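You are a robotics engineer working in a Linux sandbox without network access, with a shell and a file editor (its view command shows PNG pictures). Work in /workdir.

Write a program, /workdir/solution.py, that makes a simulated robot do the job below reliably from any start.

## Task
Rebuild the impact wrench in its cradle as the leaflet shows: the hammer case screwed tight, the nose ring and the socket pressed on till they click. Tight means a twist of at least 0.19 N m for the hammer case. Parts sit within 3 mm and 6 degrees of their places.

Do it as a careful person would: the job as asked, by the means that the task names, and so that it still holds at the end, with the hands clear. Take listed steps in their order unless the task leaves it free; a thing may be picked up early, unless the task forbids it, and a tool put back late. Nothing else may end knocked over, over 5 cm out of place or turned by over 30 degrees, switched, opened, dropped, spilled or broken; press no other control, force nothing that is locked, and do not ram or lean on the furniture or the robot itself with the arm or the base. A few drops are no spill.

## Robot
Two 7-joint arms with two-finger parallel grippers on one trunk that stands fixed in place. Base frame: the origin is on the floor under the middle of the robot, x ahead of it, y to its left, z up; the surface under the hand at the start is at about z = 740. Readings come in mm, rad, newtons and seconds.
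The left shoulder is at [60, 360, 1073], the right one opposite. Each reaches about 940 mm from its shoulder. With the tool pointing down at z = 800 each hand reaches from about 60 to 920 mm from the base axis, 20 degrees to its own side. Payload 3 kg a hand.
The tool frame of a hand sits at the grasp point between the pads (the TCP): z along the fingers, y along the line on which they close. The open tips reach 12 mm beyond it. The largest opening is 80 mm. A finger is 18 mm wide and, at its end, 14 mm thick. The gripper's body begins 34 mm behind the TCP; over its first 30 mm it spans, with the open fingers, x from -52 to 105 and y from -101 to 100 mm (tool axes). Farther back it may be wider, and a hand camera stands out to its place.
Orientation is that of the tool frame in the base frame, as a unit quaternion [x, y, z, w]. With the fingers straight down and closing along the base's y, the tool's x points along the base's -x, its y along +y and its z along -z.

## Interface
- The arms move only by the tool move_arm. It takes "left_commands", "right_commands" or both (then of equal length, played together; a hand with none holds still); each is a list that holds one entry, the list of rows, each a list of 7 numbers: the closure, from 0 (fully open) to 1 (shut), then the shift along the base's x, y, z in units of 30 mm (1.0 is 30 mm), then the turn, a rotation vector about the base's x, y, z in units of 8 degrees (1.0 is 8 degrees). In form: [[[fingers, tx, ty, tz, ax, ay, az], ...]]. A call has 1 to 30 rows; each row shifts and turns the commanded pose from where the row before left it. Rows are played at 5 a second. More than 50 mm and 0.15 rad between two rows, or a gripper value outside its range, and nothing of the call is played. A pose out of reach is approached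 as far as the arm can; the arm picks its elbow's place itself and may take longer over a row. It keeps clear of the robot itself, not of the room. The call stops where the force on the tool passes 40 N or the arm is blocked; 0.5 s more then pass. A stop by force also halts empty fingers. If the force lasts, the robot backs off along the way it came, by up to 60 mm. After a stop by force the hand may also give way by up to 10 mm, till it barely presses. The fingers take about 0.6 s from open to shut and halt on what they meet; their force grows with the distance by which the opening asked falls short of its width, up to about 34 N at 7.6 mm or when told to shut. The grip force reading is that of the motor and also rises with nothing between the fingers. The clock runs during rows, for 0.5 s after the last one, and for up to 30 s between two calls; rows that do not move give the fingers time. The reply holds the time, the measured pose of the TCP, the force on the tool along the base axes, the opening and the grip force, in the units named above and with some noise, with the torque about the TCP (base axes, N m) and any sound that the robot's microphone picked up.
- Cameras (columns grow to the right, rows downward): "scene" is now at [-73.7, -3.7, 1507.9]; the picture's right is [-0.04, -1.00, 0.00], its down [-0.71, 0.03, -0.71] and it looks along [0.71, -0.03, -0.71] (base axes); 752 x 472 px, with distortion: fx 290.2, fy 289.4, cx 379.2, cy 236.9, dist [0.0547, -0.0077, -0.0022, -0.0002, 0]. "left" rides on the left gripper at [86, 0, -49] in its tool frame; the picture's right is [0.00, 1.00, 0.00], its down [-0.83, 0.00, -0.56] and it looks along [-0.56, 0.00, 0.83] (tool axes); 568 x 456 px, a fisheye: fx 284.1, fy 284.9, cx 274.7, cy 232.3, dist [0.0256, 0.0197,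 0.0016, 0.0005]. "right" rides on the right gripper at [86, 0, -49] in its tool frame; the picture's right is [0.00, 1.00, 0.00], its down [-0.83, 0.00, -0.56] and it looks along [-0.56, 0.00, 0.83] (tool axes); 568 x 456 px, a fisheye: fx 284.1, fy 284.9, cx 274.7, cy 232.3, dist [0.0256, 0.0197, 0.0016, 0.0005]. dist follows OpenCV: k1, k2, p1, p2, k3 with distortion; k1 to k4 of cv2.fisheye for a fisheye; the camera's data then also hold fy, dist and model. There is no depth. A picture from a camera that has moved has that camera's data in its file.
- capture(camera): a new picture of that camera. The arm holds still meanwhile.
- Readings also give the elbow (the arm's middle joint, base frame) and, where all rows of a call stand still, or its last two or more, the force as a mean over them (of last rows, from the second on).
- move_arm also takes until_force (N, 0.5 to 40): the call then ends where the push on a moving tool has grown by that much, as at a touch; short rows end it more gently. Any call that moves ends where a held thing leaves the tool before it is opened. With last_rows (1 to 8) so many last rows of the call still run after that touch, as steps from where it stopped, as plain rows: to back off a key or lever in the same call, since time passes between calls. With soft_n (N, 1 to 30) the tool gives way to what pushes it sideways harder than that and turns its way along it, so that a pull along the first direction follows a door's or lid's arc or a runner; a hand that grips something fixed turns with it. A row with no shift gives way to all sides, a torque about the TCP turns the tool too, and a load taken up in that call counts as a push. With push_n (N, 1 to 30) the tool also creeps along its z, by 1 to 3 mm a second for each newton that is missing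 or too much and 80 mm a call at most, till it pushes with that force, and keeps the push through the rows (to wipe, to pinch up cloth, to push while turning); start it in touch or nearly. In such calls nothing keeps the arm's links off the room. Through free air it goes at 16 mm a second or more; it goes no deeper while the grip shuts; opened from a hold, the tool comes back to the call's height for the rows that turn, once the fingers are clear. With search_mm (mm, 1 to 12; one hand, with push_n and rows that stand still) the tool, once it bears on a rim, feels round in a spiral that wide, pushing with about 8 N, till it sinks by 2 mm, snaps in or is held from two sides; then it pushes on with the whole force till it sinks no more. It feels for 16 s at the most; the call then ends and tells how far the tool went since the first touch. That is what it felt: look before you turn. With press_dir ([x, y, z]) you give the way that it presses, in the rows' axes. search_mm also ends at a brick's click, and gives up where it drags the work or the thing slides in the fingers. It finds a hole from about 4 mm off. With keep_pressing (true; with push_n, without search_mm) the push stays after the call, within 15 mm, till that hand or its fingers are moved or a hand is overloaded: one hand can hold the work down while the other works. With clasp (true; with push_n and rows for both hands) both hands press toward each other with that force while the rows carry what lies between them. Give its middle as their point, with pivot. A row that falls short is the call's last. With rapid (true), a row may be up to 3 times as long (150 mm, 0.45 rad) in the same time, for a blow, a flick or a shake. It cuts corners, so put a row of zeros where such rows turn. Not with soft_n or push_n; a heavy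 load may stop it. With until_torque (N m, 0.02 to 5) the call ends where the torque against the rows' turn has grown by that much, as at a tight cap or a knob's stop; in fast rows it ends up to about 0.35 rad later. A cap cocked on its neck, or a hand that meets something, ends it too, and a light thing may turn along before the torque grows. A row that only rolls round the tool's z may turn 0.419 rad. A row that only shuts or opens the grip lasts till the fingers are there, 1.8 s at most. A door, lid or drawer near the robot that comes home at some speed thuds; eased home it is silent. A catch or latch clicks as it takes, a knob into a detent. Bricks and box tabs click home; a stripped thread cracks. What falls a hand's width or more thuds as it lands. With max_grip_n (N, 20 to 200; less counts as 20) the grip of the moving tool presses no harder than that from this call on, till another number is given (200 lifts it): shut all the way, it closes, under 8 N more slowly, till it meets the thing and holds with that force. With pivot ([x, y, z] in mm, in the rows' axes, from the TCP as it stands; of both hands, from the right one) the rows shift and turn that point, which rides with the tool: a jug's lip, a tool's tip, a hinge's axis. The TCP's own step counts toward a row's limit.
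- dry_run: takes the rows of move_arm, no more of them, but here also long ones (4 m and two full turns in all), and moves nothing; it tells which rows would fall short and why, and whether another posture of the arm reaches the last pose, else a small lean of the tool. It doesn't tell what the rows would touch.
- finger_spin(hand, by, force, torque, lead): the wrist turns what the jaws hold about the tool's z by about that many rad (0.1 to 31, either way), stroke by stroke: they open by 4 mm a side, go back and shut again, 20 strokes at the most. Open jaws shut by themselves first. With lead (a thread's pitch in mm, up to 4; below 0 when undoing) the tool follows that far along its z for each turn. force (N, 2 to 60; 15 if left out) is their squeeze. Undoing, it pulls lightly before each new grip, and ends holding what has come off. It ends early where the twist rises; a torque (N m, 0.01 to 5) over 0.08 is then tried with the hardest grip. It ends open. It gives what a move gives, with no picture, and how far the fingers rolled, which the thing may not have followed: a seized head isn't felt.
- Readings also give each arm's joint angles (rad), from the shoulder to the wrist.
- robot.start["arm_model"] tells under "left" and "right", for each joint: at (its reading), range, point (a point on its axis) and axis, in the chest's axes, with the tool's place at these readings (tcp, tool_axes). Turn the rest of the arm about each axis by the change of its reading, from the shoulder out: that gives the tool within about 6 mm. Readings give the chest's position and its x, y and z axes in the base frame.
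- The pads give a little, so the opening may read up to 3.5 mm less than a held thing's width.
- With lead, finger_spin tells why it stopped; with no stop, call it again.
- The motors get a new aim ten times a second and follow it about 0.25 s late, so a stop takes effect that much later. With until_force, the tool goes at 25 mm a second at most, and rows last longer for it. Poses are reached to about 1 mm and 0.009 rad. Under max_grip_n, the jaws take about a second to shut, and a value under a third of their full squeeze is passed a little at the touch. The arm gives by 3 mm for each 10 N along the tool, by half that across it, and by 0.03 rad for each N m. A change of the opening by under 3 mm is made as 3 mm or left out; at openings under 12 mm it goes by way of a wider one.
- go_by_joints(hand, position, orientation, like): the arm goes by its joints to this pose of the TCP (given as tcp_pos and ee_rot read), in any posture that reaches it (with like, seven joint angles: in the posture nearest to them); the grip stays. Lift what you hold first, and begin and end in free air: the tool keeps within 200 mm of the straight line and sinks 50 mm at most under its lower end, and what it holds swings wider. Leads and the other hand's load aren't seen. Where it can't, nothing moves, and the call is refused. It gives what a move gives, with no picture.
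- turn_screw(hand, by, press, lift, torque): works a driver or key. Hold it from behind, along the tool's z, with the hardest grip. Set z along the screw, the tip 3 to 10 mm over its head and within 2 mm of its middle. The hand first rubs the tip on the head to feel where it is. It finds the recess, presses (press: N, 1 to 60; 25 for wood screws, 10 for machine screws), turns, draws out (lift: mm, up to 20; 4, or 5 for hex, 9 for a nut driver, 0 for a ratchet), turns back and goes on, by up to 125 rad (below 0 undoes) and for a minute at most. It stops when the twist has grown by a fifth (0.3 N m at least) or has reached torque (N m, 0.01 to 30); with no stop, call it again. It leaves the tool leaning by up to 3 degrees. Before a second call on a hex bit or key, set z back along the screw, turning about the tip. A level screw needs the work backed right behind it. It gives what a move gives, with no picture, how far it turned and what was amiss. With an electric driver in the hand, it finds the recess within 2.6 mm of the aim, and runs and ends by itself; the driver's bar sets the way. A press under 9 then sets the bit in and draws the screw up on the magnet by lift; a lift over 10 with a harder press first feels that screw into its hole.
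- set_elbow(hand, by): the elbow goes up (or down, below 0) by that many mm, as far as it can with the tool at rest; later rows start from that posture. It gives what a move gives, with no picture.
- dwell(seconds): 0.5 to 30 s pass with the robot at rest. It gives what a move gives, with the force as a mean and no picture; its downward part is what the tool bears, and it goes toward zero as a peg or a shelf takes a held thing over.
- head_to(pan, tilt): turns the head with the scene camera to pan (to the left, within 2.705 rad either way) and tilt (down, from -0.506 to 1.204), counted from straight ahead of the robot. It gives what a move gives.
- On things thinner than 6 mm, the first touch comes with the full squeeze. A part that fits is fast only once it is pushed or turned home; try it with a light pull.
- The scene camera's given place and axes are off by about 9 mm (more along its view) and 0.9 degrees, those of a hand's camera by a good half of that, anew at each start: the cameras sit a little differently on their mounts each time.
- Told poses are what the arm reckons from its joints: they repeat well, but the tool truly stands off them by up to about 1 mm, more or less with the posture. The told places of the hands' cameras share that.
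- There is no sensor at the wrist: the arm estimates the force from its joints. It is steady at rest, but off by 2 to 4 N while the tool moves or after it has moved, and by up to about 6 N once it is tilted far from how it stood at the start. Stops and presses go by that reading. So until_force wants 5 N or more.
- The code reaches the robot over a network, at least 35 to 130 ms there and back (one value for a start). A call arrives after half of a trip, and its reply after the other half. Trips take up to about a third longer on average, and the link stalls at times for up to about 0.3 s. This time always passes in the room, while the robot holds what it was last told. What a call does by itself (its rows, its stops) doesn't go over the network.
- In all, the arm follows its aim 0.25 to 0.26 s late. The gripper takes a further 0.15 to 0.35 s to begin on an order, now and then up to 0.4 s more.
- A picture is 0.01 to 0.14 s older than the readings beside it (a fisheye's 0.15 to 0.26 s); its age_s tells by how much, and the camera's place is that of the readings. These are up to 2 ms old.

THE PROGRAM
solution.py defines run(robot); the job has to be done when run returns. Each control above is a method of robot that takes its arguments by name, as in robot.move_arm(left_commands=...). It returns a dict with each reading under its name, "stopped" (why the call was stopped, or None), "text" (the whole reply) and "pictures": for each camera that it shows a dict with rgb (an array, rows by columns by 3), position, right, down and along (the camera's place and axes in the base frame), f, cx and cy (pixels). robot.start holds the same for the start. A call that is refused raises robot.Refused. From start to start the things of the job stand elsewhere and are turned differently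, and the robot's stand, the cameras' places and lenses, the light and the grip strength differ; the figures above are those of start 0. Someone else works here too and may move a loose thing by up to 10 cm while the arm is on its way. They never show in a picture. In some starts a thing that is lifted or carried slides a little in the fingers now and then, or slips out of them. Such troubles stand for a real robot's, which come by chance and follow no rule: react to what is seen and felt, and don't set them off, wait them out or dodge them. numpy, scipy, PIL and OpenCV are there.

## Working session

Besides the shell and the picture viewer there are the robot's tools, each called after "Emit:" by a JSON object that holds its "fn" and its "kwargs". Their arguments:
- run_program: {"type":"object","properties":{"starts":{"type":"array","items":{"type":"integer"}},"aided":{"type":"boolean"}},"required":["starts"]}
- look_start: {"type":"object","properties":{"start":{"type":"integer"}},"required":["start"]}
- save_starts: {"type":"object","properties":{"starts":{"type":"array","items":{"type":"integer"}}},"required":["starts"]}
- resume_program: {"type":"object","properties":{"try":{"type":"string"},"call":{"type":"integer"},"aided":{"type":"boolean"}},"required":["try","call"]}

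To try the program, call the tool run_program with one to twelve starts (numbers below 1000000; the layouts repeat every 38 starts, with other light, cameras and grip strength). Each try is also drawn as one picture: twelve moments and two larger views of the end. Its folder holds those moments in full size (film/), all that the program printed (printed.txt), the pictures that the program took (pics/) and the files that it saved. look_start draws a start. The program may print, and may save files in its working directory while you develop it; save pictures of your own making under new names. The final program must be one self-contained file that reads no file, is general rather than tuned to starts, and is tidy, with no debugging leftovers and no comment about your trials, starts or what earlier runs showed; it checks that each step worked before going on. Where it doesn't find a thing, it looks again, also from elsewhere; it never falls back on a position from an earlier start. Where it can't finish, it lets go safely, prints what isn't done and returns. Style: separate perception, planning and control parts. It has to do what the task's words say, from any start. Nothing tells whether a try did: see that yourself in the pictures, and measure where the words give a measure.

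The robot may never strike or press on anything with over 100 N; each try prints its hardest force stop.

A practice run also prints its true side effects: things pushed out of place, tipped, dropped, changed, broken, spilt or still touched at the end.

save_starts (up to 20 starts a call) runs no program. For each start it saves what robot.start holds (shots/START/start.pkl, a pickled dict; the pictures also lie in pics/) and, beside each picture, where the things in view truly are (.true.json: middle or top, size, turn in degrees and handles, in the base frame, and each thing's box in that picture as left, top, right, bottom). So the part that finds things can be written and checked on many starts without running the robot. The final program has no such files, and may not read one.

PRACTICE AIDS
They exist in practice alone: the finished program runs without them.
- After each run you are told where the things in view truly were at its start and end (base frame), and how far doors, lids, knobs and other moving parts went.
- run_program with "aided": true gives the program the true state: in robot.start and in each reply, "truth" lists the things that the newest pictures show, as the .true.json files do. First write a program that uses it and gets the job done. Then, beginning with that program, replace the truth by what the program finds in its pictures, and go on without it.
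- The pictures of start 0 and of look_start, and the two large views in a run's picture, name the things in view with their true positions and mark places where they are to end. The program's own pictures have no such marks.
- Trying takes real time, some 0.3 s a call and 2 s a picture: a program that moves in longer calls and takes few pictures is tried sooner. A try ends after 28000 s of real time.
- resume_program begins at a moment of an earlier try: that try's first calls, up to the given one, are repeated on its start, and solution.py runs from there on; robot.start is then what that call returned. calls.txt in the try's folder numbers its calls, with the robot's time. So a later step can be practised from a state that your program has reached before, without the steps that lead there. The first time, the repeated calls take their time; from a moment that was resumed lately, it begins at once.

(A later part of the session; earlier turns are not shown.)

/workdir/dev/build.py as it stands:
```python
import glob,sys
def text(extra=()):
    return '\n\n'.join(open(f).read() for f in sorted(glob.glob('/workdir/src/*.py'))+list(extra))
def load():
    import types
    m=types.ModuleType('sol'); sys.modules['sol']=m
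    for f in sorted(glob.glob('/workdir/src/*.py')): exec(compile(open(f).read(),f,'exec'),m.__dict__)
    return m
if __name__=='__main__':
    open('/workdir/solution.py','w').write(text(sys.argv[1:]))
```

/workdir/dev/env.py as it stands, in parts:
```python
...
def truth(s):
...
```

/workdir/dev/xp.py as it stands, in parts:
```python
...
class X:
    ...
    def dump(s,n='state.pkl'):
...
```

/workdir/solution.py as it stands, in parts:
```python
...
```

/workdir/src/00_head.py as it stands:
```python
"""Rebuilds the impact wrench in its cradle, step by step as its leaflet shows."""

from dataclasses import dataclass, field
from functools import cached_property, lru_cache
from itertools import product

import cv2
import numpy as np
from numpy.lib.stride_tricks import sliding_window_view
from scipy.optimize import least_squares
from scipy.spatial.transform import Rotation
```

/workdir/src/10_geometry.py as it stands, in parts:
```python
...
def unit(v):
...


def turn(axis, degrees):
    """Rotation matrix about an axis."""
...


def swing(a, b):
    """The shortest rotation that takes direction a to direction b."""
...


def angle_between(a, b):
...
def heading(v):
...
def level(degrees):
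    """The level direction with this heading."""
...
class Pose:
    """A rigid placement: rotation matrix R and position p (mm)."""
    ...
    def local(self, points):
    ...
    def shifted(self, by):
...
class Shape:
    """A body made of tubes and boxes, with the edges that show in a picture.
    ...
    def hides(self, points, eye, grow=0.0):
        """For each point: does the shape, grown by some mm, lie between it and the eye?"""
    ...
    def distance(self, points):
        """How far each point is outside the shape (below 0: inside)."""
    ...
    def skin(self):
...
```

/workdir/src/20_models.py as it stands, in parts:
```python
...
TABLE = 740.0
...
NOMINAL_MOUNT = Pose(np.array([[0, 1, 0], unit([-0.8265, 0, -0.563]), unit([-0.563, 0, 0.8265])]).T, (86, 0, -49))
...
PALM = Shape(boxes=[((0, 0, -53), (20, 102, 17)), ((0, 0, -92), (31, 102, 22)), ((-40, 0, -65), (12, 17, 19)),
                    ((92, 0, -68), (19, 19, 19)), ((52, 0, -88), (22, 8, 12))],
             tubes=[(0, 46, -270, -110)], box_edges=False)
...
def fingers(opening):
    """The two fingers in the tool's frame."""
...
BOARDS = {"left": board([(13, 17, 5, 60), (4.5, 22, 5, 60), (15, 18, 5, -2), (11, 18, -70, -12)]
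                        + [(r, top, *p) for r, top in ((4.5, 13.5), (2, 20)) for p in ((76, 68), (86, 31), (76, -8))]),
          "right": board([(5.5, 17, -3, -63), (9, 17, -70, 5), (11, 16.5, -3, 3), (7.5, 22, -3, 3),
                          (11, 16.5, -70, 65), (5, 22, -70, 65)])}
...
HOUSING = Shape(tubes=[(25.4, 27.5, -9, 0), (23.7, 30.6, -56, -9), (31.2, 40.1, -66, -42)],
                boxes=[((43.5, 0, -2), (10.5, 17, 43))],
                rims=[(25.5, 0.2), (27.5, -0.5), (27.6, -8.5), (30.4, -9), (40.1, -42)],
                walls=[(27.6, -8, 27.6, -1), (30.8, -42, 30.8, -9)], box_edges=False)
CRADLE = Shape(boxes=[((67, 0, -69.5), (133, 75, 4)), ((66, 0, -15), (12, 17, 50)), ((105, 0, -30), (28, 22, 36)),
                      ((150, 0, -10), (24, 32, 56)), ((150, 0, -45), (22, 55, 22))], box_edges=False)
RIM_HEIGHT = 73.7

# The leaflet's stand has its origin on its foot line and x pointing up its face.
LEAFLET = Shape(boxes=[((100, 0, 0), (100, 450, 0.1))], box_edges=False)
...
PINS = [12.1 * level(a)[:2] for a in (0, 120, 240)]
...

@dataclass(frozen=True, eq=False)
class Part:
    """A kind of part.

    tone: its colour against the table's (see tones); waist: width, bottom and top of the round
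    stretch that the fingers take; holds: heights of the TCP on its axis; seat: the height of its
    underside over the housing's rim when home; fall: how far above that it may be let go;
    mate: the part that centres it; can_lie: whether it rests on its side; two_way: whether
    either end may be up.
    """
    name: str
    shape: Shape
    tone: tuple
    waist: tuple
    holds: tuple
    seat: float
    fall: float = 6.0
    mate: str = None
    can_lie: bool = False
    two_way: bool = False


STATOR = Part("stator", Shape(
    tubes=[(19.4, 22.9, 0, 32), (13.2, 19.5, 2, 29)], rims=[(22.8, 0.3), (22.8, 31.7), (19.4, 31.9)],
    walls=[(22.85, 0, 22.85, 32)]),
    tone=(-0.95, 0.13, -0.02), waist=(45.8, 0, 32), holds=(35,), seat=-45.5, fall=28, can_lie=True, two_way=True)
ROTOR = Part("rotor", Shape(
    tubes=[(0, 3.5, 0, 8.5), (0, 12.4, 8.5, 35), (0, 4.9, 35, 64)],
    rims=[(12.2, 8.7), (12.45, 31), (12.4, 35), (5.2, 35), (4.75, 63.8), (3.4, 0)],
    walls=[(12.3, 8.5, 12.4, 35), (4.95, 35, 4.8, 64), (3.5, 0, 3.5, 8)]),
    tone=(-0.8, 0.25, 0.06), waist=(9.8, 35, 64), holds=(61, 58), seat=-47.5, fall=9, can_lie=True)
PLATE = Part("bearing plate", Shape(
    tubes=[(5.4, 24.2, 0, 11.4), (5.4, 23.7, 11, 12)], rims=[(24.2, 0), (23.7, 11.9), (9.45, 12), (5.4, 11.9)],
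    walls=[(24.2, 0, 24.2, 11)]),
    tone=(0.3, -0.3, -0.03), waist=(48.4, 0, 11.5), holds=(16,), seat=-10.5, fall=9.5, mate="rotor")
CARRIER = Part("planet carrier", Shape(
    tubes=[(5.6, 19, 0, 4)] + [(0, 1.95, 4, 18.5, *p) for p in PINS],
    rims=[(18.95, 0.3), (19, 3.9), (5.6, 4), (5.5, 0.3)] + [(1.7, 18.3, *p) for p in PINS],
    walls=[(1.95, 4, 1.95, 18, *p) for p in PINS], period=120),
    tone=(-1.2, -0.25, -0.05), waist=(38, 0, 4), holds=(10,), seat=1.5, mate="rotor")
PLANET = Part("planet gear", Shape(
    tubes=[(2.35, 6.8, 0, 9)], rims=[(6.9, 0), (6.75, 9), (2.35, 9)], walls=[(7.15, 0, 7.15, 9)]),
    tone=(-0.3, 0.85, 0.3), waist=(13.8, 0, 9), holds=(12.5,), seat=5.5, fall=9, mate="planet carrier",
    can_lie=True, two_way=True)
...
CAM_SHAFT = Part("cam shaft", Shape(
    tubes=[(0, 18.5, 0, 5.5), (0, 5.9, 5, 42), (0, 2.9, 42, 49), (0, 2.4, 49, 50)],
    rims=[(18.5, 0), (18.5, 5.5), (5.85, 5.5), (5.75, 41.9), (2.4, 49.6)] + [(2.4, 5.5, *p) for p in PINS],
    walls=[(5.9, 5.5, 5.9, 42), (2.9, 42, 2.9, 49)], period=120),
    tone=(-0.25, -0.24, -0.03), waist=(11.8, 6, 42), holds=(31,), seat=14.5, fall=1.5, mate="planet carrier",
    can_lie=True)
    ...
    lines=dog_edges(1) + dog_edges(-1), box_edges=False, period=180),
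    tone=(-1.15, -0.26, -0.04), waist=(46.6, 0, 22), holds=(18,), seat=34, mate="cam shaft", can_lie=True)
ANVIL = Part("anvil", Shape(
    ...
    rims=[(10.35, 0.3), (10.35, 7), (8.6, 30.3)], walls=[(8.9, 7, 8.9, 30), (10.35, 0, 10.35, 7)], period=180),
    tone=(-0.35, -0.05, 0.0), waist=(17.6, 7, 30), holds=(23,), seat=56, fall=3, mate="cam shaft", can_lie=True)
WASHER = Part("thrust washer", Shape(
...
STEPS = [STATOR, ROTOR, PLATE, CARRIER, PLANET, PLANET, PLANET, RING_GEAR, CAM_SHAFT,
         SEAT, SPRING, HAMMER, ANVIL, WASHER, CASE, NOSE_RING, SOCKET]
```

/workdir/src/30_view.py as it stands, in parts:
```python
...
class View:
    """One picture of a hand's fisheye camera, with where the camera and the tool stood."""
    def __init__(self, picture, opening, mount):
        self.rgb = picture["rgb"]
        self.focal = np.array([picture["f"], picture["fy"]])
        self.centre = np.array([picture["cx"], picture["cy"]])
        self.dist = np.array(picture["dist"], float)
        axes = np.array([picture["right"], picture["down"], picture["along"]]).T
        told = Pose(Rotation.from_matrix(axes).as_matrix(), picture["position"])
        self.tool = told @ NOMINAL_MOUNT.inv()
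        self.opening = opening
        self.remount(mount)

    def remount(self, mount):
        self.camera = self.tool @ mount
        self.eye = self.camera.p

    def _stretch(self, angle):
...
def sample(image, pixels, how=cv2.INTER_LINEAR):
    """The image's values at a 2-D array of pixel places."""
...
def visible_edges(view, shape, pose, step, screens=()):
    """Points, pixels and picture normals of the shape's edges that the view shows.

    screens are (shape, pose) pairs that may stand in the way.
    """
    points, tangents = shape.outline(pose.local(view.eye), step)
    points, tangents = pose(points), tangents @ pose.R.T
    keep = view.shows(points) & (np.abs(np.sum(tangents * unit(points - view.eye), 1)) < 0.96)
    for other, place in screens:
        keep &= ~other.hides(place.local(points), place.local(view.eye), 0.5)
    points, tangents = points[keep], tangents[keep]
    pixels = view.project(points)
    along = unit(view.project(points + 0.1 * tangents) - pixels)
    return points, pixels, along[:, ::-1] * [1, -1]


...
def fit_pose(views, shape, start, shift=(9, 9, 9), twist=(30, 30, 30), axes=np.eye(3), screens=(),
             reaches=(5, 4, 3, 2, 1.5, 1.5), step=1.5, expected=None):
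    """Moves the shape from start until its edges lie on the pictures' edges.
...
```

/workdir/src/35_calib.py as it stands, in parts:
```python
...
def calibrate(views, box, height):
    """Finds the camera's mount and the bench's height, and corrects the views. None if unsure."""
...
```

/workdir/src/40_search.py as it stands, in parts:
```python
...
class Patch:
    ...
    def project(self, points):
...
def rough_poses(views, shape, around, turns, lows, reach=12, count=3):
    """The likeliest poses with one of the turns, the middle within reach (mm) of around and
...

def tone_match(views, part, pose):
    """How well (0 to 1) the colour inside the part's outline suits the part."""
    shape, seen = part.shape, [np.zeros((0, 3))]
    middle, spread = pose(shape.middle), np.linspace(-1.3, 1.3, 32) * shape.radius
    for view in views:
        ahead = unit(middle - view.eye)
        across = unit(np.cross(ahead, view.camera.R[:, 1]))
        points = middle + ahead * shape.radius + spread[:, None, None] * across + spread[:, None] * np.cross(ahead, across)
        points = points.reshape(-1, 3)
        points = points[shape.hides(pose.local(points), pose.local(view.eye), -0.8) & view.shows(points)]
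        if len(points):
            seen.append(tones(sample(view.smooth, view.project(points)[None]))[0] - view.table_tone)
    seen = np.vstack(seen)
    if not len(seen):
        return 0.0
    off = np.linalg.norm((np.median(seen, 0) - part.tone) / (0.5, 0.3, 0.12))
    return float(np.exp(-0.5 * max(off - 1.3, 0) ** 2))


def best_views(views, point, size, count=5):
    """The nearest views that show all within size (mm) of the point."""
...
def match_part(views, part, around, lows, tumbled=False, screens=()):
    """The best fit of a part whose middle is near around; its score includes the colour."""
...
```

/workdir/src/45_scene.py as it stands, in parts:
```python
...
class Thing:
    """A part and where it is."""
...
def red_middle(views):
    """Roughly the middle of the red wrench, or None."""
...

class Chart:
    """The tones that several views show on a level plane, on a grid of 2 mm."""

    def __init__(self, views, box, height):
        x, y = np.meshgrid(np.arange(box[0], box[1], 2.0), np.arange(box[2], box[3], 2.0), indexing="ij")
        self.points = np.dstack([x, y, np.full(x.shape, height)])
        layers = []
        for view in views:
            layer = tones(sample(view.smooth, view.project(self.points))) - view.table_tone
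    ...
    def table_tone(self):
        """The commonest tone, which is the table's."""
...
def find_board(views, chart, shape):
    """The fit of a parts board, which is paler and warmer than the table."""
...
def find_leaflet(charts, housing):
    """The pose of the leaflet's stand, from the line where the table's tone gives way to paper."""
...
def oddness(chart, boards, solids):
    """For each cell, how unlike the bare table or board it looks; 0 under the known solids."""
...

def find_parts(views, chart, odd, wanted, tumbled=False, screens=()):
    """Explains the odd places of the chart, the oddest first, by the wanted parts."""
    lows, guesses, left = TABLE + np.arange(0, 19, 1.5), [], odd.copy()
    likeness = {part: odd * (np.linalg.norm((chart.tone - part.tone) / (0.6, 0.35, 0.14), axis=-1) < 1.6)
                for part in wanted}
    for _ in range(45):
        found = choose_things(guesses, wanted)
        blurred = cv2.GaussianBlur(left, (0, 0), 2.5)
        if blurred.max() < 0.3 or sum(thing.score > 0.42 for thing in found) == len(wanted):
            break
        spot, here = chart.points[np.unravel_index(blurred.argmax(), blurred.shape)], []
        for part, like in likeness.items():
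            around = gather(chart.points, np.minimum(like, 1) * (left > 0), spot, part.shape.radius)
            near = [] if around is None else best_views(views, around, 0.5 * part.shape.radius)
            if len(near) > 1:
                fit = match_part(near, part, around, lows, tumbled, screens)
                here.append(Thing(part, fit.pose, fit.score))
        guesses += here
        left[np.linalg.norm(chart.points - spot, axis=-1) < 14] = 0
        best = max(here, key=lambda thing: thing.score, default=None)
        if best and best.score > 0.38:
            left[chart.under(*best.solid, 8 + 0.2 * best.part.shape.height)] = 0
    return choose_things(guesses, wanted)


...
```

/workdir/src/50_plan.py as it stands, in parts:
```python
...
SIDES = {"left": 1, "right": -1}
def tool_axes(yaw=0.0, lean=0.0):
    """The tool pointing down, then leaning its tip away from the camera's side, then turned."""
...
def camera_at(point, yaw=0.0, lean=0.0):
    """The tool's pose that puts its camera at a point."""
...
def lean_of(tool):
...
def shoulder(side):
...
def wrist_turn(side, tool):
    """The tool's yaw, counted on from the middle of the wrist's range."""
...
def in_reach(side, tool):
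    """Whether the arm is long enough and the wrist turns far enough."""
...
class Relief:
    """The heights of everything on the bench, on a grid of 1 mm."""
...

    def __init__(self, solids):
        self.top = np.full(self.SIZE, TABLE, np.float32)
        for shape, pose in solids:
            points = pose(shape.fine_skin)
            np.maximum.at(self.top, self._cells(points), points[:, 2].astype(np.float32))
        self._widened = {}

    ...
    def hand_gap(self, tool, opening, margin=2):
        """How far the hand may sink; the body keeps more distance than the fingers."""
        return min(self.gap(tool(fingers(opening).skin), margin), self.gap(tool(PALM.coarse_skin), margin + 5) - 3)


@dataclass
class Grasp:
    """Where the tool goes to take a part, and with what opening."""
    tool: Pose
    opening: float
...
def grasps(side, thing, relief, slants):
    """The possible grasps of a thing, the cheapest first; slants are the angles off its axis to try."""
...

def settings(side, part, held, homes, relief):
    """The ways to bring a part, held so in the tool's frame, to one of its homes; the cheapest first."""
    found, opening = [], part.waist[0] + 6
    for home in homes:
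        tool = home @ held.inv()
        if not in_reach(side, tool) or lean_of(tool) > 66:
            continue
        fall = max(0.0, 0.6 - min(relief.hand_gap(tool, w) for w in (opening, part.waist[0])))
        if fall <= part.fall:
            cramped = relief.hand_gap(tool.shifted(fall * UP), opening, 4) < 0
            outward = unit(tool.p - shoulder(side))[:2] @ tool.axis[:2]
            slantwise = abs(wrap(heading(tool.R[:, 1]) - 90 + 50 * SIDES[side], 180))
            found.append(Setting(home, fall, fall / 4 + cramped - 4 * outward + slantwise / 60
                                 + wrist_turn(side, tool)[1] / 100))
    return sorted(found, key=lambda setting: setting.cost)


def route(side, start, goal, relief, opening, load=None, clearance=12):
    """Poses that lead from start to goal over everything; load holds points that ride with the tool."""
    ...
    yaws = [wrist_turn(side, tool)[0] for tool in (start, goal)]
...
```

```bash
cd /workdir; cat > src/60_control.py <<'E'
# ======================================================================
# Control
# ======================================================================

class Mishap(Exception):
    """Something did not go as planned, but the step may be tried anew."""


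class Arm:
    """One arm with its gripper and camera. Poses are in the bench's frame, offset from the arm's own."""

    def __init__(self, robot, side, readings):
        self.robot, self.side, self.readings = robot, side, readings
        self.mount, self.table_tone = NOMINAL_MOUNT, np.zeros(3)
        self.offset, self.bias = np.zeros(3), np.zeros(3)
        self.closure = 0.0
        self.aim = self.pose

    def read(self, name):
        return self.readings[f"{self.side}_{name}"]

    @property
    def pose(self):
        turned = Rotation.from_quat(self.read("ee_rot")).as_matrix()
        return Pose(turned, self.read("tcp_pos") + self.bias + self.offset)

    @property
    def opening(self):
        return float(self.read("gripper_width"))

    @property
    def force(self):
        return np.array(self.read("contact_force"))

    @property
    def hand(self):
        """The gripper as solids."""
        return [(fingers(round(self.opening)), self.pose), (PALM, self.pose)]

    def shift_frame(self, by):
        self.offset, self.aim = self.offset + by, self.aim.shifted(by)

    def rows(self, path, pace=45.0, still=0):
        """The rows that lead from the present aim through these poses, pace mm a row at most."""
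        rows, start = [], self.aim
        for goal in path:
            shift, spin = goal.p - start.p, Rotation.from_matrix(goal.R @ start.R.T).as_rotvec()
            n = int(np.ceil(max(np.linalg.norm(shift) / pace, np.linalg.norm(spin) / min(0.14, pace / 100), 1e-6)))
            rows += [[self.closure, *(shift / 30 / n), *(spin / np.radians(8) / n)]] * n
            start = goal
        return [[float(x) for x in row] for row in rows + [[self.closure, 0, 0, 0, 0, 0, 0]] * still]

    def note(self, reply, aim=None):
        """Takes in a reply and tells whether the tool got to the aim."""
        self.readings.update({key: value for key, value in reply.items() if key != "pictures"})
        pose = self.pose
        arrived = (aim is not None and not reply["stopped"] and np.linalg.norm(aim.p - pose.p) < 6
                   and Rotation.from_matrix(aim.R @ pose.R.T).magnitude() < 0.04)
        self.aim = aim if arrived else pose
        return arrived

    def move(self, *path, pace=45.0, still=0, **options):
        """Goes through the poses. True if the tool arrived without a stop."""
        rows = self.rows(path, pace, still)
        for first in range(0, len(rows), 30):
            reply = self.robot.move_arm(**{f"{self.side}_commands": [rows[first:first + 30]]}, **options)
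            if reply["stopped"]:
                break
        return self.note(reply, path[-1] if path else self.aim)

    def settle(self, goal, pace=6.0):
        """Goes to a pose close by as exactly as the arm can."""
        for _ in range(3):
            arrived = self.move(goal, pace=pace, still=3)
            if not arrived or np.abs(goal.p - self.pose.p)[:2].max() < 0.6:
                break
            self.aim = Pose(self.aim.R, self.pose.p)
        return arrived

    def set_opening(self, width):
        """Sets the opening that the next rows ask for."""
        self.closure = float(np.clip(1 - width / 80, 0, 1))

    def open_to(self, width):
        self.set_opening(width)
        self.move(still=4)

    def look(self):
        """A picture; the camera's told place also refines the reading of the tool's."""
        view = View(self.robot.capture(camera=self.side)["pictures"][self.side], self.opening, self.mount)
        view.table_tone = self.table_tone
        view.shift(self.offset)
        change = view.tool.p - self.pose.p
        if np.linalg.norm(self.bias + change) < 2.5:
            self.bias, self.aim = self.bias + 0.3 * change, self.aim.shifted(0.3 * change)
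        return view


def move_together(arms, goals, still=0):
    """Moves the arms at once."""
    count = max(len(arm.rows([goal])) for arm, goal in zip(arms, goals)) + still
    rows = [arm.rows([goal], still=count - len(arm.rows([goal]))) for arm, goal in zip(arms, goals)]
    for first in range(0, count, 30):
        reply = arms[0].robot.move_arm(**{f"{arm.side}_commands": [own[first:first + 30]]
                                          for arm, own in zip(arms, rows)})
        if reply["stopped"]:
            break
    return all([arm.note(reply, goal) for arm, goal in zip(arms, goals)])
E
python3 - <<'E'
import re
p='/workdir/src/30_view.py'; s=open(p).read()
s=s.replace('''        self.opening = opening
        self.remount(mount)

    def remount(self, mount):
        self.camera = self.tool @ mount
        self.eye = self.camera.p
''','''        self.opening, self.table_tone = opening, np.zeros(3)
        self.remount(mount)

    def remount(self, mount):
        self.camera = self.tool @ mount
        self.eye = self.camera.p

    def shift(self, by):
        self.tool, self.camera, self.eye = self.tool.shifted(by), self.camera.shifted(by), self.eye + by
''')
open(p,'w').write(s)
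E
cat dev/t25.py; cat dev/t23.py
```

```text
from t22 import *
for s in(0,3,7):
    D,H,B,L,box=scene(s)
    for h in D:
        W=best_views(D[h],H.p,10); t0=time.time()
        r=rough_poses(W,HOUSING,H.p+[12,-9,0],np.eye(3)[None],TABLE+RIM_HEIGHT-66+np.array([-1.,0,1]),33,1)[0]
        f=fit_pose(W,HOUSING,r.pose,(3,3,3),(.01,.01,.01)); o=[]
        for a,b in(((-50,-70),(-50,70)),((200,-70),(200,70)),((-40,75),(190,75)),((-40,-75),(190,-75))):
            sh=Shape(boxes=[((75,0,-69.5),(1,1,1))],box_edges=False,lines=[((*a,-65.7),(*b,-65.7))])
            g=fit_pose(best_views(D[h],H.p+[(a[0]+b[0])/2,(a[1]+b[1])/2,-65],10),sh,f.pose,(4,4,.5),(.01,.01,.01),reaches=(5,3,2),step=4,screens=[(HOUSING,H)]); o.append(f'{g.pose.p-f.pose.p} {g.score:.2f}')
        print(s,h,len(W),r.score.round(2),f.pose.p,round(f.score,2),*o)
from t22 import *
D,H,B,L,box=scene(3); c=np.array([771,-248,776.]); W=best_views(D['right'],c,28)
ims=[]
for r in rough_poses(W,CASE.shape,c+[3,3,0],attitudes(CASE,False),TABLE+np.arange(0,19,1.5),21,3):
    f=fit_pose(W,CASE.shape,r.pose,(3,3,3),(8,8,8),reaches=(4,3,2,1.5,1.5),step=2.); print(r.score,f.score,tone_match(W,CASE,f.pose),f.pose(CASE.shape.middle),pp(f.pose))
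    ims+=show(W,CASE.shape,f.pose,n=300)
sheet(ims[:10],5)
```

```bash
cd /workdir; python3 - <<'E'
p='/workdir/src/20_models.py'; s=open(p).read()
s=s.replace('''CRADLE = Shape(boxes=[((67, 0, -69.5), (133, 75, 4)), ((66, 0, -15), (12, 17, 50)), ((105, 0, -30), (28, 22, 36)),
                      ((150, 0, -10), (24, 32, 56)), ((150, 0, -45), (22, 55, 22))], box_edges=False)
RIM_HEIGHT = 73.7
''','''CRADLE = Shape(boxes=[((73, 0, -69.5), (127, 77.5, 4.3)), ((66, 0, -15), (12, 17, 50)), ((105, 0, -30), (28, 22, 36)),
                      ((150, 0, -10), (24, 32, 56)), ((150, 0, -45), (22, 55, 22))],
               lines=[((-40, y, -65.2), (190, y, -65.2)) for y in (-77.5, 77.5)], box_edges=False)
RIM_HEIGHT = 74.2
RED_FROM_BORE = 58.0
''')
open(p,'w').write(s)
p='/workdir/src/45_scene.py'; s=open(p).read()
s=s.replace('''class Chart:''','''def find_housing(views, red):
    """The fit of the housing's bore; the cradle's long sides tell how it is turned."""
    around = red - RED_FROM_BORE * level(0)
    near = best_views(views, around, 10)
    if len(near) < 2:
        return Fit(Pose(), 0.0)
    lows = TABLE + RIM_HEIGHT + HOUSING.skin[:, 2].min() + np.array([-1.0, 0.0, 1.0])
    rough = rough_poses(near, HOUSING, around, np.eye(3)[None], lows, 39, 1)[0]
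    bore = fit_pose(near, HOUSING, rough.pose, (3, 3, 3), (0.01, 0.01, 0.01))
    plates = [fit_pose(near, CRADLE, Pose(turn(UP, yaw), bore.pose.p), (0.1, 1, 0.3), (0.01, 0.01, 2),
                       reaches=(5, 3, 1.5), step=5) for yaw in range(-18, 19, 2)]
    return Fit(Pose(max(plates, key=lambda fit: fit.score).pose.R, bore.pose.p), bore.score)


class Chart:''')
open(p,'w').write(s)
p='/workdir/src/50_plan.py'; s=open(p).read()
s=s.replace('''    def __init__(self, solids):
        self.top = np.full(self.SIZE, TABLE, np.float32)
''','''    def __init__(self, solids, base=None):
        self.top = np.full(self.SIZE, TABLE, np.float32) if base is None else base.top.copy()
''')
s=s.replace('''margin + 5) - 3)

''','''margin + 5) - 3)

    def raised(self, tool, clearance=14):
        """The pose, lifted until the open hand is well clear."""
        return tool.shifted(max(0.0, clearance - self.hand_gap(tool, 80, 14)) * UP)

''')
s=s.replace('''def settings(side, part, held, homes, relief):''','''def settings(side, part, held, homes, relief, most_fall):''')
s=s.replace('''        fall = max(0.0, 0.6 - min(relief.hand_gap(tool, w) for w in (opening, part.waist[0])))
        if fall <= part.fall:''','''        fall = max(0.0, 0.6 - min(relief.hand_gap(tool, w, 1) for w in (opening, part.waist[0])))
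        if fall <= most_fall:''')
s=s.replace('''def route(''','''@dataclass
class Plan:
    """How a thing is taken and set down."""
    thing: Thing
    grasp: Grasp
    setting: Setting

    @property
    def cost(self):
        return self.grasp.cost + self.setting.cost


def both_ways(thing):
    """The thing and, if either end may be up, its upturned twin."""
    twin = Thing(thing.part, thing.pose @ Pose(turn((1, 0, 0), 180), thing.part.shape.height * UP), thing.score)
    return [thing, twin] if thing.part.two_way else [thing]


def best_plan(side, thing, homes, relief, slants, most_fall):
    """The cheapest way to take a thing to one of the homes, or None."""
    options = [(grasp, way) for way in both_ways(thing) for grasp in grasps(side, way, relief, slants)]
    best = None
    for grasp, way in sorted(options, key=lambda option: option[0].cost)[:300]:
        if best and grasp.cost > best.cost + 1:
            break
        for setting in settings(side, way.part, grasp.tool.inv() @ way.pose, homes, relief, most_fall)[:1]:
            best = min(filter(None, (best, Plan(way, grasp, setting))), key=lambda plan: plan.cost)
    return best


def rests(side, thing, spot):
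    """Poses in which a part can wait on a level spot: standing, and lying with its top toward the arm."""
    shape, pose = thing.part.shape, thing.pose
    standing = [turn(UP, yaw) @ swing(pose.axis, UP) @ pose.R for yaw in range(0, 360, 20)]
    flat = turn(UP, -heading(pose.axis)) @ swing(pose.axis, level(heading(pose.axis))) @ pose.R
    lying = [turn(UP, heading(shoulder(side) - spot) + off) @ flat for off in (0, -25, 25, -50, 50)]
    return [[Pose(R, spot - R @ shape.middle - ((shape.skin - shape.middle) @ R[2]).min() * UP) for R in turns]
            for turns in (standing * (thing.part is not ROTOR), lying * thing.part.can_lie) if turns]


def viewpoints(side, thing, relief, screens):
    """Two tool poses that show a thing from close by and from different sides."""
    middle, options = thing.middle, []
    points = thing.pose(thing.part.shape.coarse_skin)
    across = np.cross(UP, shoulder(side) - middle)
    for yaw, lean in product(range(0, 360, 30), (0, 15, 30)):
        tool = Pose(tool_axes(yaw), middle + (50 + 1.1 * thing.part.shape.radius) * UP)
        tool = relief.raised(tool.turned(turn(across, lean), middle))
        eye = tool(NOMINAL_MOUNT.p)
        hidden = np.any([shape.hides(pose.local(points), pose.local(eye)) for shape, pose in screens], 0).mean()
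        if in_reach(side, tool.shifted(10 * unit(middle - shoulder(side)))):
            cost = 3 * hidden + lean / 30 + wrist_turn(side, tool)[1] / 150 + np.linalg.norm(eye - middle) / 100
            options.append((tool, eye - middle, cost))
    pairs = [(a[2] + b[2] + abs(angle_between(a[1], b[1]) - 55) / 12, a[0], b[0]) for a, b in combinations(options, 2)]
    return min(pairs, key=lambda pair: pair[0])[1:] if pairs else ()


def station(side, housing, relief):
    """Where an idle hand waits and watches the work."""
    return relief.raised(camera_at(housing.p + (-10, 265 * SIDES[side], 66), -90 * SIDES[side], 35))


def route(''')
open(p,'w').write(s)
p='/workdir/src/00_head.py'; s=open(p).read()
s=s.replace('import dataclass, field','import dataclass').replace('import product','import combinations, product')
open(p,'w').write(s)
E
cat > src/48_close.py <<'E'
# ======================================================================
# Perception: close looks
# ======================================================================

class Group:
    """The edges of several solids that are seen from one place, as one shape."""

    def __init__(self, solids, eye, step):
        self.middle, rows = solids[0][1].p, []
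        for shape, pose in solids:
            points, tangents = shape.outline(pose.local(eye), step)
            points, seen = pose(points), np.ones(len(points), bool)
            for other, place in solids:
                if place is not pose:
                    seen &= ~other.hides(place.local(points), place.local(eye), 0.3)
            rows.append(np.c_[points, tangents @ pose.R.T][seen])
        self.rows = np.vstack(rows)

    def outline(self, eye, step):
        return self.rows[:, :3], self.rows[:, 3:]


def register(view, solids, screens):
    """Shifts a view so that it shows the solids where they are known to be."""
    group = Group(solids, view.eye, 1.5)
    fit = fit_pose([view], group, Pose(), (2, 2, 0.15), (0.001,) * 3, swing(UP, group.middle - view.eye), screens,
                   reaches=(4, 3, 2, 1.5))
    view.shift(-fit.pose.p)
    return fit.score


def refit(views, thing, screens, shift=(3, 3, 3), twist=(8, 8, 8)):
    """The thing as new views show it near where it was."""
    fit = fit_pose(views, thing.part.shape, thing.pose, shift, twist, screens=screens)
    return Thing(thing.part, fit.pose, fit.score * tone_match(views, thing.part, fit.pose, screens))


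def recognise(views, thing, lows, screens):
    """The thing as close views show it, however it is turned."""
    fit = match_part(views, thing.part, thing.middle, lows, True, screens)
    found = refit(views, Thing(thing.part, fit.pose), screens) if fit.score else Thing(thing.part, thing.pose, 0.0)
    return max(refit(views, thing, screens), found, key=lambda guess: guess.score)


def fit_held(views, part, held, screens):
    """A part in the first view's fingers, which centre it between them but let it slide and swing."""
    tool = views[0].tool

    def attempt(swung, out, down, reaches):
        start = tool @ held.turned(turn((0, 1, 0), swung), np.zeros(3)).shifted((out, 0, down))
        fit = fit_pose(views, part.shape, start, (3, 0.5, 3), (1.5, 8, 3), tool.R, screens, reaches)
        return Thing(part, fit.pose, fit.score * tone_match(views, part, fit.pose, screens))

    best = attempt(0, 0, 0, (6, 5, 4, 3, 2, 1.5, 1.5))
    if best.score < 0.4:
        tries = [attempt(*way, (6, 4, 2, 1.5)) for way in product((-24, -12, 0, 12, 24), (-4, 0, 4), (-3, 2, 7))]
        best = max([best] + tries, key=lambda thing: thing.score)
    return best
E
python3 - <<'E'
p='/workdir/src/40_search.py'; s=open(p).read()
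s=s.replace('def tone_match(views, part, pose):','def tone_match(views, part, pose, screens=()):')
s=s.replace('''        if len(points):
            seen.append(''','''        for other, place in screens:
            near = points - ahead * shape.radius
            points = points[~other.hides(place.local(near), place.local(view.eye)) | (other.distance(place.local(near)) < 0)]
        if len(points):
            seen.append(''')
open(p,'w').write(s)
E
```

```text
(no output)
```

```bash
cd /workdir; python3 - <<'E'
p='/workdir/src/40_search.py'; s=open(p).read()
s=s.replace('def tone_match(views, part, pose, screens=()):','def tone_match(views, part, pose):')
s=s.replace('''        for other, place in screens:
            near = points - ahead * shape.radius
            points = points[~other.hides(place.local(near), place.local(view.eye)) | (other.distance(place.local(near)) < 0)]
''','')
open(p,'w').write(s)
p='/workdir/src/48_close.py'; s=open(p).read()
s=s.replace('fit.score * tone_match(views, thing.part, fit.pose, screens))','fit.score)').replace('fit.score * tone_match(views, part, fit.pose, screens))','fit.score)')
s=s.replace('''    fit = match_part(views, thing.part, thing.middle, lows, True, screens)
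    found = refit(views, Thing(thing.part, fit.pose), screens) if fit.score else Thing(thing.part, thing.pose, 0.0)
    return max(refit(views, thing, screens), found, key=lambda guess: guess.score)
''','''    fit = match_part(views, thing.part, thing.middle, lows, True, screens)
    guesses = [refit(views, Thing(thing.part, pose), screens) for pose in [thing.pose] + [fit.pose] * (fit.score > 0)]
    for guess in guesses:
        guess.score *= tone_match(views, guess.part, guess.pose)
    return max(guesses, key=lambda guess: guess.score)
''')
open(p,'w').write(s)
E
cat > src/49_bench.py <<'E'
class Bench:
    """What is known: the housing, the fixed things, the loose parts and those built in so far."""

    def __init__(self, housing, boards, leaflet):
        self.housing, self.boards = housing, boards
        self.fixtures = [(HOUSING, housing), (CRADLE, housing), (LEAFLET, leaflet)]
        self.loose, self.stack = [], []
        self.bare = {}

    @cached_property
    def ground(self):
        return Relief(self.boards + self.fixtures)

    @property
    def work(self):
        """The housing and all that is in it."""
        return [(HOUSING, self.housing)] + [thing.solid for thing in self.stack]

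    def relief(self, more=()):
        return Relief([thing.solid for thing in self.loose + self.stack] + list(more), self.ground)

    def screens(self, point):
        """The solids near a point that may hide something there."""
        near = [thing.solid for thing in self.loose + self.stack if np.linalg.norm((thing.middle - point)[:2]) < 130]
        return near + self.boards + self.fixtures[:2]

    def side_of(self, point):
        return "left" if point[1] > self.housing.p[1] else "right"

    def area(self, side):
        """The box (x from, x to, y from, y to) in which an arm looks for parts."""
        x, y = self.housing.p[:2]
        return (x - 190, x + 330, *sorted([y - 20 * SIDES[side], y + 620 * SIDES[side]]))

    def latest(self, name):
        return next((thing for thing in reversed(self.stack) if thing.part.name == name), None)

    def homes(self, part):
        """The poses in which a part is in its place, one for each way that it may be turned."""
        mate = self.latest(part.mate)
        middle = mate.pose(mate.part.shape.height * UP) if mate else self.housing.p
        yaw = self.housing.yaw + part.yaw
        if part is PLANET:
            taken = [thing.middle for thing in self.stack if thing.part is PLANET]
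            pins = [mate.pose((*pin, mate.part.shape.height)) for pin in PINS]
            middle = max((pin for pin in pins if all(np.linalg.norm((pin - p)[:2]) > 8 for p in taken)),
                         key=lambda pin: pin @ level(yaw))
        elif part is CAM_SHAFT:
            yaw = mate.pose.yaw
        place = (*middle[:2], self.housing.p[2] + part.seat)
        return [Pose(turn(UP, yaw + more), place) for more in range(0, 360, part.shape.period or 15)]
E
python3 - <<'E'
p='/workdir/src/20_models.py'; s=open(p).read()
s=s.replace('''    mate: the part that centres it; can_lie:''','''    mate: the part that centres it; yaw: its turn in the housing; can_lie:''')
s=s.replace('''    mate: str = None
''','''    mate: str = None
    yaw: float = 0.0
''')
s=s.replace('seat=34, mate="cam shaft",','seat=34, mate="cam shaft", yaw=90,').replace('fall=3, mate="cam shaft",','fall=3, mate="cam shaft", yaw=90,')
open(p,'w').write(s)
E
cat > src/70_job.py <<'E'
# ======================================================================
# The job
# ======================================================================

# Camera places for the survey of the left half: yaw, lean, x and y from the bore, and the opening.
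SURVEY = [(0, 0, -175, 135, 10), (0, 0, -175, 400, 80), (-90, 0, -105, 500, 45), (-90, 0, -25, 330, 80),
          (-90, 0, 95, 480, 10), (-70, 10, 125, 300, 45), (0, 15, 35, 400, 80), (0, 20, 75, 135, 80),
          (50, 0, 25, 150, 45), (70, 0, -115, 150, 80)]
SURVEY_HEIGHT = TABLE + 230
SLANTS = [0] + [sign * angle for angle in (10, 20, 30, 38, 45, 52, 60) for sign in (1, -1)]
WIDE_SLANTS = [sign * angle for angle in (0, 20, 45, 60, 75, 90, 105, 120, 135) for sign in (1, -1)][1:]
HOVER = 50.0


class Job:
    """Takes the parts one after the other and builds them in."""

    def __init__(self, robot):
        readings = {key: value for key, value in robot.start.items() if key != "pictures"}
        self.robot, self.bench = robot, None
        self.arms = {side: Arm(robot, side, readings) for side in SIDES}

    def other(self, arm):
        return next(other for other in self.arms.values() if other is not arm)

    # ---- getting about

    def relief(self, arm, more=()):
        return self.bench.relief(self.other(arm).hand + list(more))

    def go(self, arm, goal, more=(), load=None):
        """Takes the tool over everything to a pose, where it comes to rest."""
        path = route(arm.side, arm.aim, goal, self.relief(arm, more), round(arm.opening), load)
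        if not arm.move(*path, still=4):
            raise Mishap(f"the {arm.side} hand did not get to where it was sent")

    def park(self, arm):
        goal = station(arm.side, self.bench.housing, self.bench.relief())
        if np.linalg.norm(goal.p - arm.aim.p) > 5:
            arm.set_opening(80)
            self.go(arm, goal)

    # ---- finding things

    def sweep(self, bore):
        """Pictures of both halves of the bench."""
        arms, views = list(self.arms.values()), {side: [] for side in SIDES}
        for yaw, lean, x, y, opening in SURVEY:
            for arm in arms:
                arm.set_opening(opening)
            move_together(arms, [camera_at((bore[0] + x, bore[1] + y * sign, SURVEY_HEIGHT), yaw * sign, lean)
                                 for sign in SIDES.values()], still=5)
            for arm in arms:
                views[arm.side].append(arm.look())
        return views

    def survey(self):
        """Calibrates the cameras and finds the housing, the boards, the leaflet and the parts."""
        red = red_middle([View(self.robot.start["pictures"][side], 80, NOMINAL_MOUNT) for side in SIDES])
        views, housings, charts, boards = self.sweep(red - RED_FROM_BORE * level(0)), {}, [], []
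        for side, arm in self.arms.items():
            x, y = int(red[0]), sorted(int(red[1]) + SIDES[side] * dy for dy in (-50, 550))
            arm.mount, table = calibrate(views[side], (x - 250, x + 230, *y), TABLE)
            self.shift_frame(arm, views[side], (TABLE - table) * UP)
            arm.table_tone = Chart(views[side], (x - 240, x + 160, *y), TABLE).table_tone()
            for view in views[side]:
                view.table_tone = arm.table_tone
            housings[side] = find_housing(views[side], red)
        housing = Pose(turn(UP, np.mean([fit.pose.yaw for fit in housings.values()])),
                       np.mean([fit.pose.p for fit in housings.values()], 0))
        for side, arm in self.arms.items():
            self.shift_frame(arm, views[side], (housing.p - housings[side].pose.p) * (1, 1, 0))
            x, y = housing.p[:2]
            charts.append(Chart(views[side], (x - 180, x + 335, *sorted(y + SIDES[side] * np.array([20, 560]))), TABLE + 6))
            boards.append((BOARDS[side], find_board(views[side], charts[-1], BOARDS[side]).pose))
        self.bench = Bench(housing, boards, find_leaflet(charts, housing))
        for side, wanted in (("left", STEPS[:9]), ("right", STEPS[9:])):
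            self.search(side, views[side], wanted)

    @staticmethod
    def shift_frame(arm, views, by):
        arm.shift_frame(by)
        for view in views:
            view.shift(by)

    def search(self, side, views, wanted, tumbled=False):
        """Adds those of the wanted parts that the views show to the loose ones."""
        bench = self.bench
        chart = Chart(views, bench.area(side), TABLE + 13)
        odd = oddness(chart, bench.boards, bench.fixtures + [thing.solid for thing in bench.loose])
        bench.bare[side] = chart, (odd < 0.4) & (chart.count > 1)
        bench.loose += find_parts(views, chart, odd, wanted, tumbled)

    def inspect(self, arm, thing):
        """Looks at a thing from close by. Returns it as it is, or None if it is not there."""
        screens, views = self.bench.screens(thing.middle), []
        arm.set_opening(80)
        for tool in viewpoints(arm.side, thing, self.relief(arm, [thing.solid]), screens):
            self.go(arm, tool, [thing.solid])
            views.append(arm.look())
        lowest = thing.pose(thing.part.shape.skin)[:, 2].min()
        seen = recognise(views, thing, lowest + np.arange(-6, 6.1, 1.5), screens) if views else None
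        return seen if seen and seen.score > 0.33 else None

    def locate(self, part):
        """Takes a part of this kind off the list of loose ones, with the arm that has looked at it."""
        thing = next(thing for thing in self.bench.loose if thing.part is part)
        arm = self.arms[self.bench.side_of(thing.middle)]
        self.park(self.other(arm))
        self.bench.loose.remove(thing)
        seen = self.inspect(arm, thing)
        if seen is None:
            raise Mishap(f"the {part.name} is not where it was")
        return arm, seen

    # ---- handling

    def pick(self, arm, plan):
        """Takes the thing and returns its pose in the tool's frame."""
        thing, tool = plan.thing, plan.grasp.tool
        arm.set_opening(plan.grasp.opening)
        self.go(arm, tool.shifted(-HOVER * tool.axis), [thing.solid])
        seen = refit([arm.look()], thing, self.bench.screens(thing.middle), (2, 2, 0.03), (0.1, 0.1, 0.1))
        if seen.score < 0.28 or np.linalg.norm(seen.middle - thing.middle) > 2.5:
            raise Mishap(f"the {thing.part.name} has moved")
        tool = tool.shifted(seen.middle - thing.middle)
        arm.move(tool.shifted(-28 * tool.axis), pace=12)
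        if not arm.move(tool, pace=3, still=2, until_force=8):
            raise Mishap(f"the fingers met something on their way to the {thing.part.name}")
        held = arm.pose.inv() @ seen.pose
        arm.open_to(0)
        self.check_hold(arm, thing.part)
        return held.shifted((0, -held(thing.part.holds[0] * UP)[1], 0))

    @staticmethod
    def check_hold(arm, part):
        if not -5 < arm.opening - part.waist[0] < 2:
            raise Mishap(f"the fingers do not hold the {part.name}")

    def look_at_work(self, arm, more=()):
        """Views of the housing from both hands, the given one first, and how far that one was off."""
        views, eyes = [arm.look(), self.other(arm).look()], []
        for view, screens in zip(views, (list(more), arm.hand + list(more))):
            eyes.append(view.eye)
            register(view, self.bench.work, screens)
        return views, views[0].eye - eyes[0]

    def measure_hold(self, arm, part, held):
        """The held part's pose in the tool's frame, as the cameras see it over the housing."""
        views, drift = self.look_at_work(arm, [(part.shape, arm.pose @ held)])
        seen = fit_held(views, part, held, self.bench.work + arm.hand)
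        if seen.score < 0.25:
            raise Mishap(f"the {part.name} is not seen in the fingers")
        return views[0].tool.shifted(-drift).inv() @ seen.pose

    def set_on(self, arm, plan, held):
        """Carries the part over its place, lines it up and lowers it."""
        part, home = plan.thing.part, plan.setting.home
        rise = max(0.0, -self.bench.relief().gap(home(part.shape.skin), 6))
        entry = max(0.0, -self.bench.relief().gap(home(part.shape.skin), 3))
        self.go(arm, home.shifted((rise + 10) * UP) @ held.inv(), load=held(part.shape.coarse_skin))
        self.check_hold(arm, part)
        held = self.measure_hold(arm, part, held)
        tool = home @ held.inv()
        fall = settings(arm.side, part, held, [home], self.relief(arm), 99)[0].fall
        arm.settle(tool.shifted((max(entry, fall) + 4) * UP))
        goal = Pose(arm.aim.R, (*arm.aim.p[:2], tool.p[2] + (fall or -1.5)))
        arm.move(goal, pace=1.2, still=2, until_force=6)
        return arm.pose.p[2] - tool.p[2] - fall

    def let_go(self, arm, part):
        arm.open_to(part.waist[0] + 6)
        arm.move(arm.aim.shifted(-HOVER * arm.aim.axis), pace=10, still=4)

    def check_place(self, arm, part, home):
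        views, _ = self.look_at_work(arm, [(part.shape, home)])
        seen = refit(views, Thing(part, home), self.bench.work + arm.hand, (2, 2, 3), (4, 4, 8))
        self.bench.stack.append(seen)

    def build_in(self, part):
        arm, thing = self.locate(part)
        plan = best_plan(arm.side, thing, self.bench.homes(part), self.relief(arm), SLANTS, part.fall)
        if plan is None:
            raise Mishap("no plan")
        held = self.pick(arm, plan)
        self.set_on(arm, plan, held)
        self.let_go(arm, part)
        self.check_place(arm, part, plan.setting.home)

    def finish(self):
        while len(self.bench.stack) < len(STEPS):
            self.build_in(STEPS[len(self.bench.stack)])


def run(robot):
    job = Job(robot)
    job.survey()
    job.finish()
E
cat > dev/wrap.py <<'E'


# ---------------------------------------------------------------- development wrapper
import os,sys,json,pickle,time,traceback
np.set_printoptions(precision=2,suppress=True,linewidth=170)
CFG=json.load(open('/workdir/dev/cfg.json')) if os.path.exists('/workdir/dev/cfg.json') else {}
LOG=open('log.txt','w',buffering=1); T0=time.time()
def log(*a): print(*a,file=LOG)
BY={p.name:p for p in STEPS}
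def pp(P): return f'{P.p} t{P.tilt:.1f}@{heading(P.axis):.0f} y{P.yaw:.1f}'
class Proxy:
    def __init__(s,r): s._r=r; s.n=CFG.get('call',0); s.start=r.start; s.Refused=r.Refused; s.truth={}
    def __getattr__(s,name):
        f=getattr(s._r,name)
        def g(**k):
            rep=f(**k); s.n+=1
            for t in rep.get('truth') or []: s.truth[t['name'],len([1 for x in rep['truth'][:rep['truth'].index(t)] if x['name']==t['name']])]=t
            if name!='capture':
                h=k.get('hand') or ('left' if 'left_commands' in k else 'right'); rows=len(k.get(h+'_commands',[[]])[0])
                o={a:b for a,b in k.items() if not a.endswith('commands') and a!='hand'}
                extra={a:b for a,b in rep.items() if not a.startswith(('left','right','chest','head')) and a not in('clock','stopped','text','pictures','truth')}
                if name=='dry_run': log(f'   #{s.n} dry',rep['text'][:300])
                else: log(f"   #{s.n} {name[:6]} {h[0]}{rows} {o or ''} {np.array(rep[h+'_tcp_pos'])} F{np.array(rep[h+'_contact_force'])} w{rep[h+'_gripper_width']}",rep['stopped'] or '',extra or '')
                if name not in('move_arm','dry_run'): log('      ',rep['text'][:CFG.get('text',400)].replace('\n',' | '))
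            return rep
        return g
def tile(v,c,s,pts=None,n=280,gamma=.65):
    c=np.array(c,float); z=unit(c-v.eye); x=unit(np.cross(z,UP)); y=np.cross(z,x)
    a=np.linspace(-s,s,n); uv=v.project(c+a[None,:,None]*x+a[:,None,None]*y)
    im=(255*(sample(v.rgb,uv,cv2.INTER_CUBIC)[...,::-1]/255.)**gamma).astype(np.uint8).copy()
    for P,col in zip(pts or [],((0,255,0),(0,255,255))):
        d=P-v.eye; d=d*(np.linalg.norm(c-v.eye)/(d@z))[:,None]; q=(np.c_[d@x,d@y]/s+1)/2*(n-1)
        for p in q: cv2.circle(im,(int(p[0]*8),int(p[1]*8)),6,col,-1,cv2.LINE_AA,3)
    return im
TILES=[]; JOB=None
def pack(v): return dict(rgb=cv2.imencode('.png',v.rgb)[1],focal=v.focal,centre=v.centre,dist=v.dist,tool=(v.tool.R,v.tool.p),camera=(v.camera.R,v.camera.p),opening=v.opening,table_tone=v.table_tone)
def names(solids):
    key={id(p.shape):p.name for p in STEPS}; key.update({id(HOUSING):'HOUSING',id(CRADLE):'CRADLE',id(PALM):'PALM',id(BOARDS['left']):'left',id(BOARDS['right']):'right',id(LEAFLET):'LEAFLET'})
    return [(key.get(id(s)) or float(2*s.boxes[3,0,1]-14),p.R,p.p) for s,p in solids]
def record(tag,views,t,screens,**more):
    n=JOB.robot.n; log(f'  {tag} {t.part.name} {pp(t.pose)} s{t.score:.2f}')
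    pickle.dump(dict(views=[pack(v) for v in views],part=t.part.name,pose=(t.pose.R,t.pose.p),screens=names(screens),score=t.score,**more),open(f'v{n:04d}_{tag}.pkl','wb'))
    for v in views:
        im=tile(v,t.middle,t.part.shape.radius*1.15+8,[visible_edges(v,t.part.shape,t.pose,3.,screens)[0]],n=220)
        cv2.putText(im,f'{n} {tag} {t.score:.2f}',(2,12),0,.45,(255,255,255),1); cv2.imwrite(f't{n:04d}_{tag}_{views.index(v)}.png',im)
def hook(name,after):
    f=globals()[name]
    def g(*a,**k):
        t=time.time(); r=f(*a,**k); g.time+=time.time()-t; after(r,*a,**k); return r
    g.time=0; globals()[name]=g
def caller(): return sys._getframe(3).f_code.co_name
hook('recognise',lambda r,v,t,lows,sc,*a:record('rec',v,r,sc,prior=(t.pose.R,t.pose.p)))
hook('refit',lambda r,v,t,sc,*a,**k:caller() in('recognise',) or record(caller()[:7],v,r,sc,prior=(t.pose.R,t.pose.p)))
def _held(r,v,part,held,sc):
    record('held',v,r,sc,held=(held.R,held.p)); e=v[0].tool@held
    log('     slid',(r.middle-e(part.shape.middle))@v[0].tool.R,np.degrees(Rotation.from_matrix(r.pose.R@e.R.T).as_rotvec())@v[0].tool.R)
hook('fit_held',_held)
_reg=register
def register(v,*a):
    e=v.eye; s=_reg(v,*a); log(f'     reg {v.eye-e} s{s:.2f}'); return s
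hook('best_plan',lambda r,side,*a:log('  plan',r and f'cost {r.cost:.1f} grasp {r.grasp.tool.p} lean {lean_of(r.grasp.tool):.0f} yaw {wrist_turn(side,r.grasp.tool)[0]:.0f} home {pp(r.setting.home)} fall {r.setting.fall:.1f}'))
hook('find_parts',lambda r,*a,**k:[log('  found',t.part.name,t.middle.round(),f't{t.pose.tilt:.0f} s{t.score:.2f}') for t in r])
hook('find_housing',lambda r,*a:log('  housing',pp(r.pose),r.score))
_M=Mishap.__init__
def _init(s,*a): Exception.__init__(s,*a); log('  MISHAP',*a)
Mishap.__init__=_init
def save(job):
    b=job.bench; P=lambda p:(p.R,p.p); T=lambda L:[(t.part.name,t.pose.R,t.pose.p,t.score) for t in L]
    pickle.dump(dict(housing=P(b.housing),boards=[P(p) for _,p in b.boards],leaflet=P(b.fixtures[2][1]),loose=T(b.loose),stack=T(b.stack),
        bare={k:(c.points[0,0],m) for k,(c,m) in b.bare.items()},
        arms={k:dict(mount=P(a.mount),aim=P(a.aim),offset=a.offset,bias=a.bias,closure=a.closure,table_tone=a.table_tone) for k,a in job.arms.items()},
        readings={k:v for k,v in job.arms['left'].readings.items() if k.startswith(('left','right'))}),open(f's{job.robot.n:04d}.pkl','wb'))
def restore(job,f):
    d=pickle.load(open(f,'rb')); T=lambda L:[Thing(BY[n],Pose(R,p),s) for n,R,p,s in L]
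    b=job.bench=Bench(Pose(*d['housing']),[(BOARDS[h],Pose(*p)) for h,p in zip(SIDES,d['boards'])],Pose(*d['leaflet'])); b.loose=T(d['loose']); b.stack=T(d['stack'])
    for k,(c0,m) in d['bare'].items():
        c=Chart.__new__(Chart); c.points=c0+2.*np.dstack([*np.indices(m.shape),0*m]); c.count=m; b.bare[k]=c,m
    job.arms['left'].readings.update(d['readings'])
    for k,a in job.arms.items():
        a.__dict__.update(d['arms'][k]); a.mount=Pose(*a.mount); a.aim=Pose(*a.aim)
class Halt(BaseException): pass
_build=Job.build_in
def build_in(job,part):
    save(job); log(f'STEP {len(job.bench.stack)} {part.name} call {job.robot.n} t={time.time()-T0:.0f}s cpu={time.process_time():.0f}')
    if len(job.bench.stack)>=CFG.get('until',99): raise Halt
    return _build(job,part)
Job.build_in=build_in
_Job=Job.__init__
def _j(job,robot):
    global JOB; JOB=job; _Job(job,robot)
Job.__init__=_j
if 'state' in CFG: Job.survey=lambda job:restore(job,CFG['state'])
_run=run
def run(robot):
    p=Proxy(robot)
    try: _run(p)
    except Halt: pass
    except Exception: log(traceback.format_exc()); print(traceback.format_exc()[-400:])
    log(f'END call {p.n} t={time.time()-T0:.0f}s cpu={time.process_time():.0f}')
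    if JOB.bench: log('stack',*[f'\n {t.part.name} {t.middle} t{t.pose.tilt:.1f}' for t in JOB.bench.stack])
E
cat > dev/ts.py <<'E'
# contact sheet of a run's tiles: ts.py RUN from to [tag]
import sys,glob,cv2,numpy as np
d=sorted(glob.glob(f'/workdir/runs/{sys.argv[1]}*'))[-1]; a,b=int(sys.argv[2]),int(sys.argv[3]); tag=sys.argv[4:] 
F=[f for f in sorted(glob.glob(d+'/t0*.png')+glob.glob(d+'/t1*.png')) if a<=int(f.split('/')[-1][1:5])<=b and (not tag or any(t in f.split('/')[-1] for t in tag))]
T=[cv2.imread(f) for f in F][:42]; c=min(7 if len(T)%7==0 else 6,len(T))
while len(T)%c: T.append(T[0]*0)
cv2.imwrite('/workdir/pics/a.png',np.vstack([np.hstack(T[i:i+c]) for i in range(0,len(T),c)]))
E
echo '{"until":9}' > dev/cfg.json; python3 dev/build.py dev/wrap.py; python3 -c "
import ast;ast.parse(open('/workdir/solution.py').read())"
```

```text
(no output)
```

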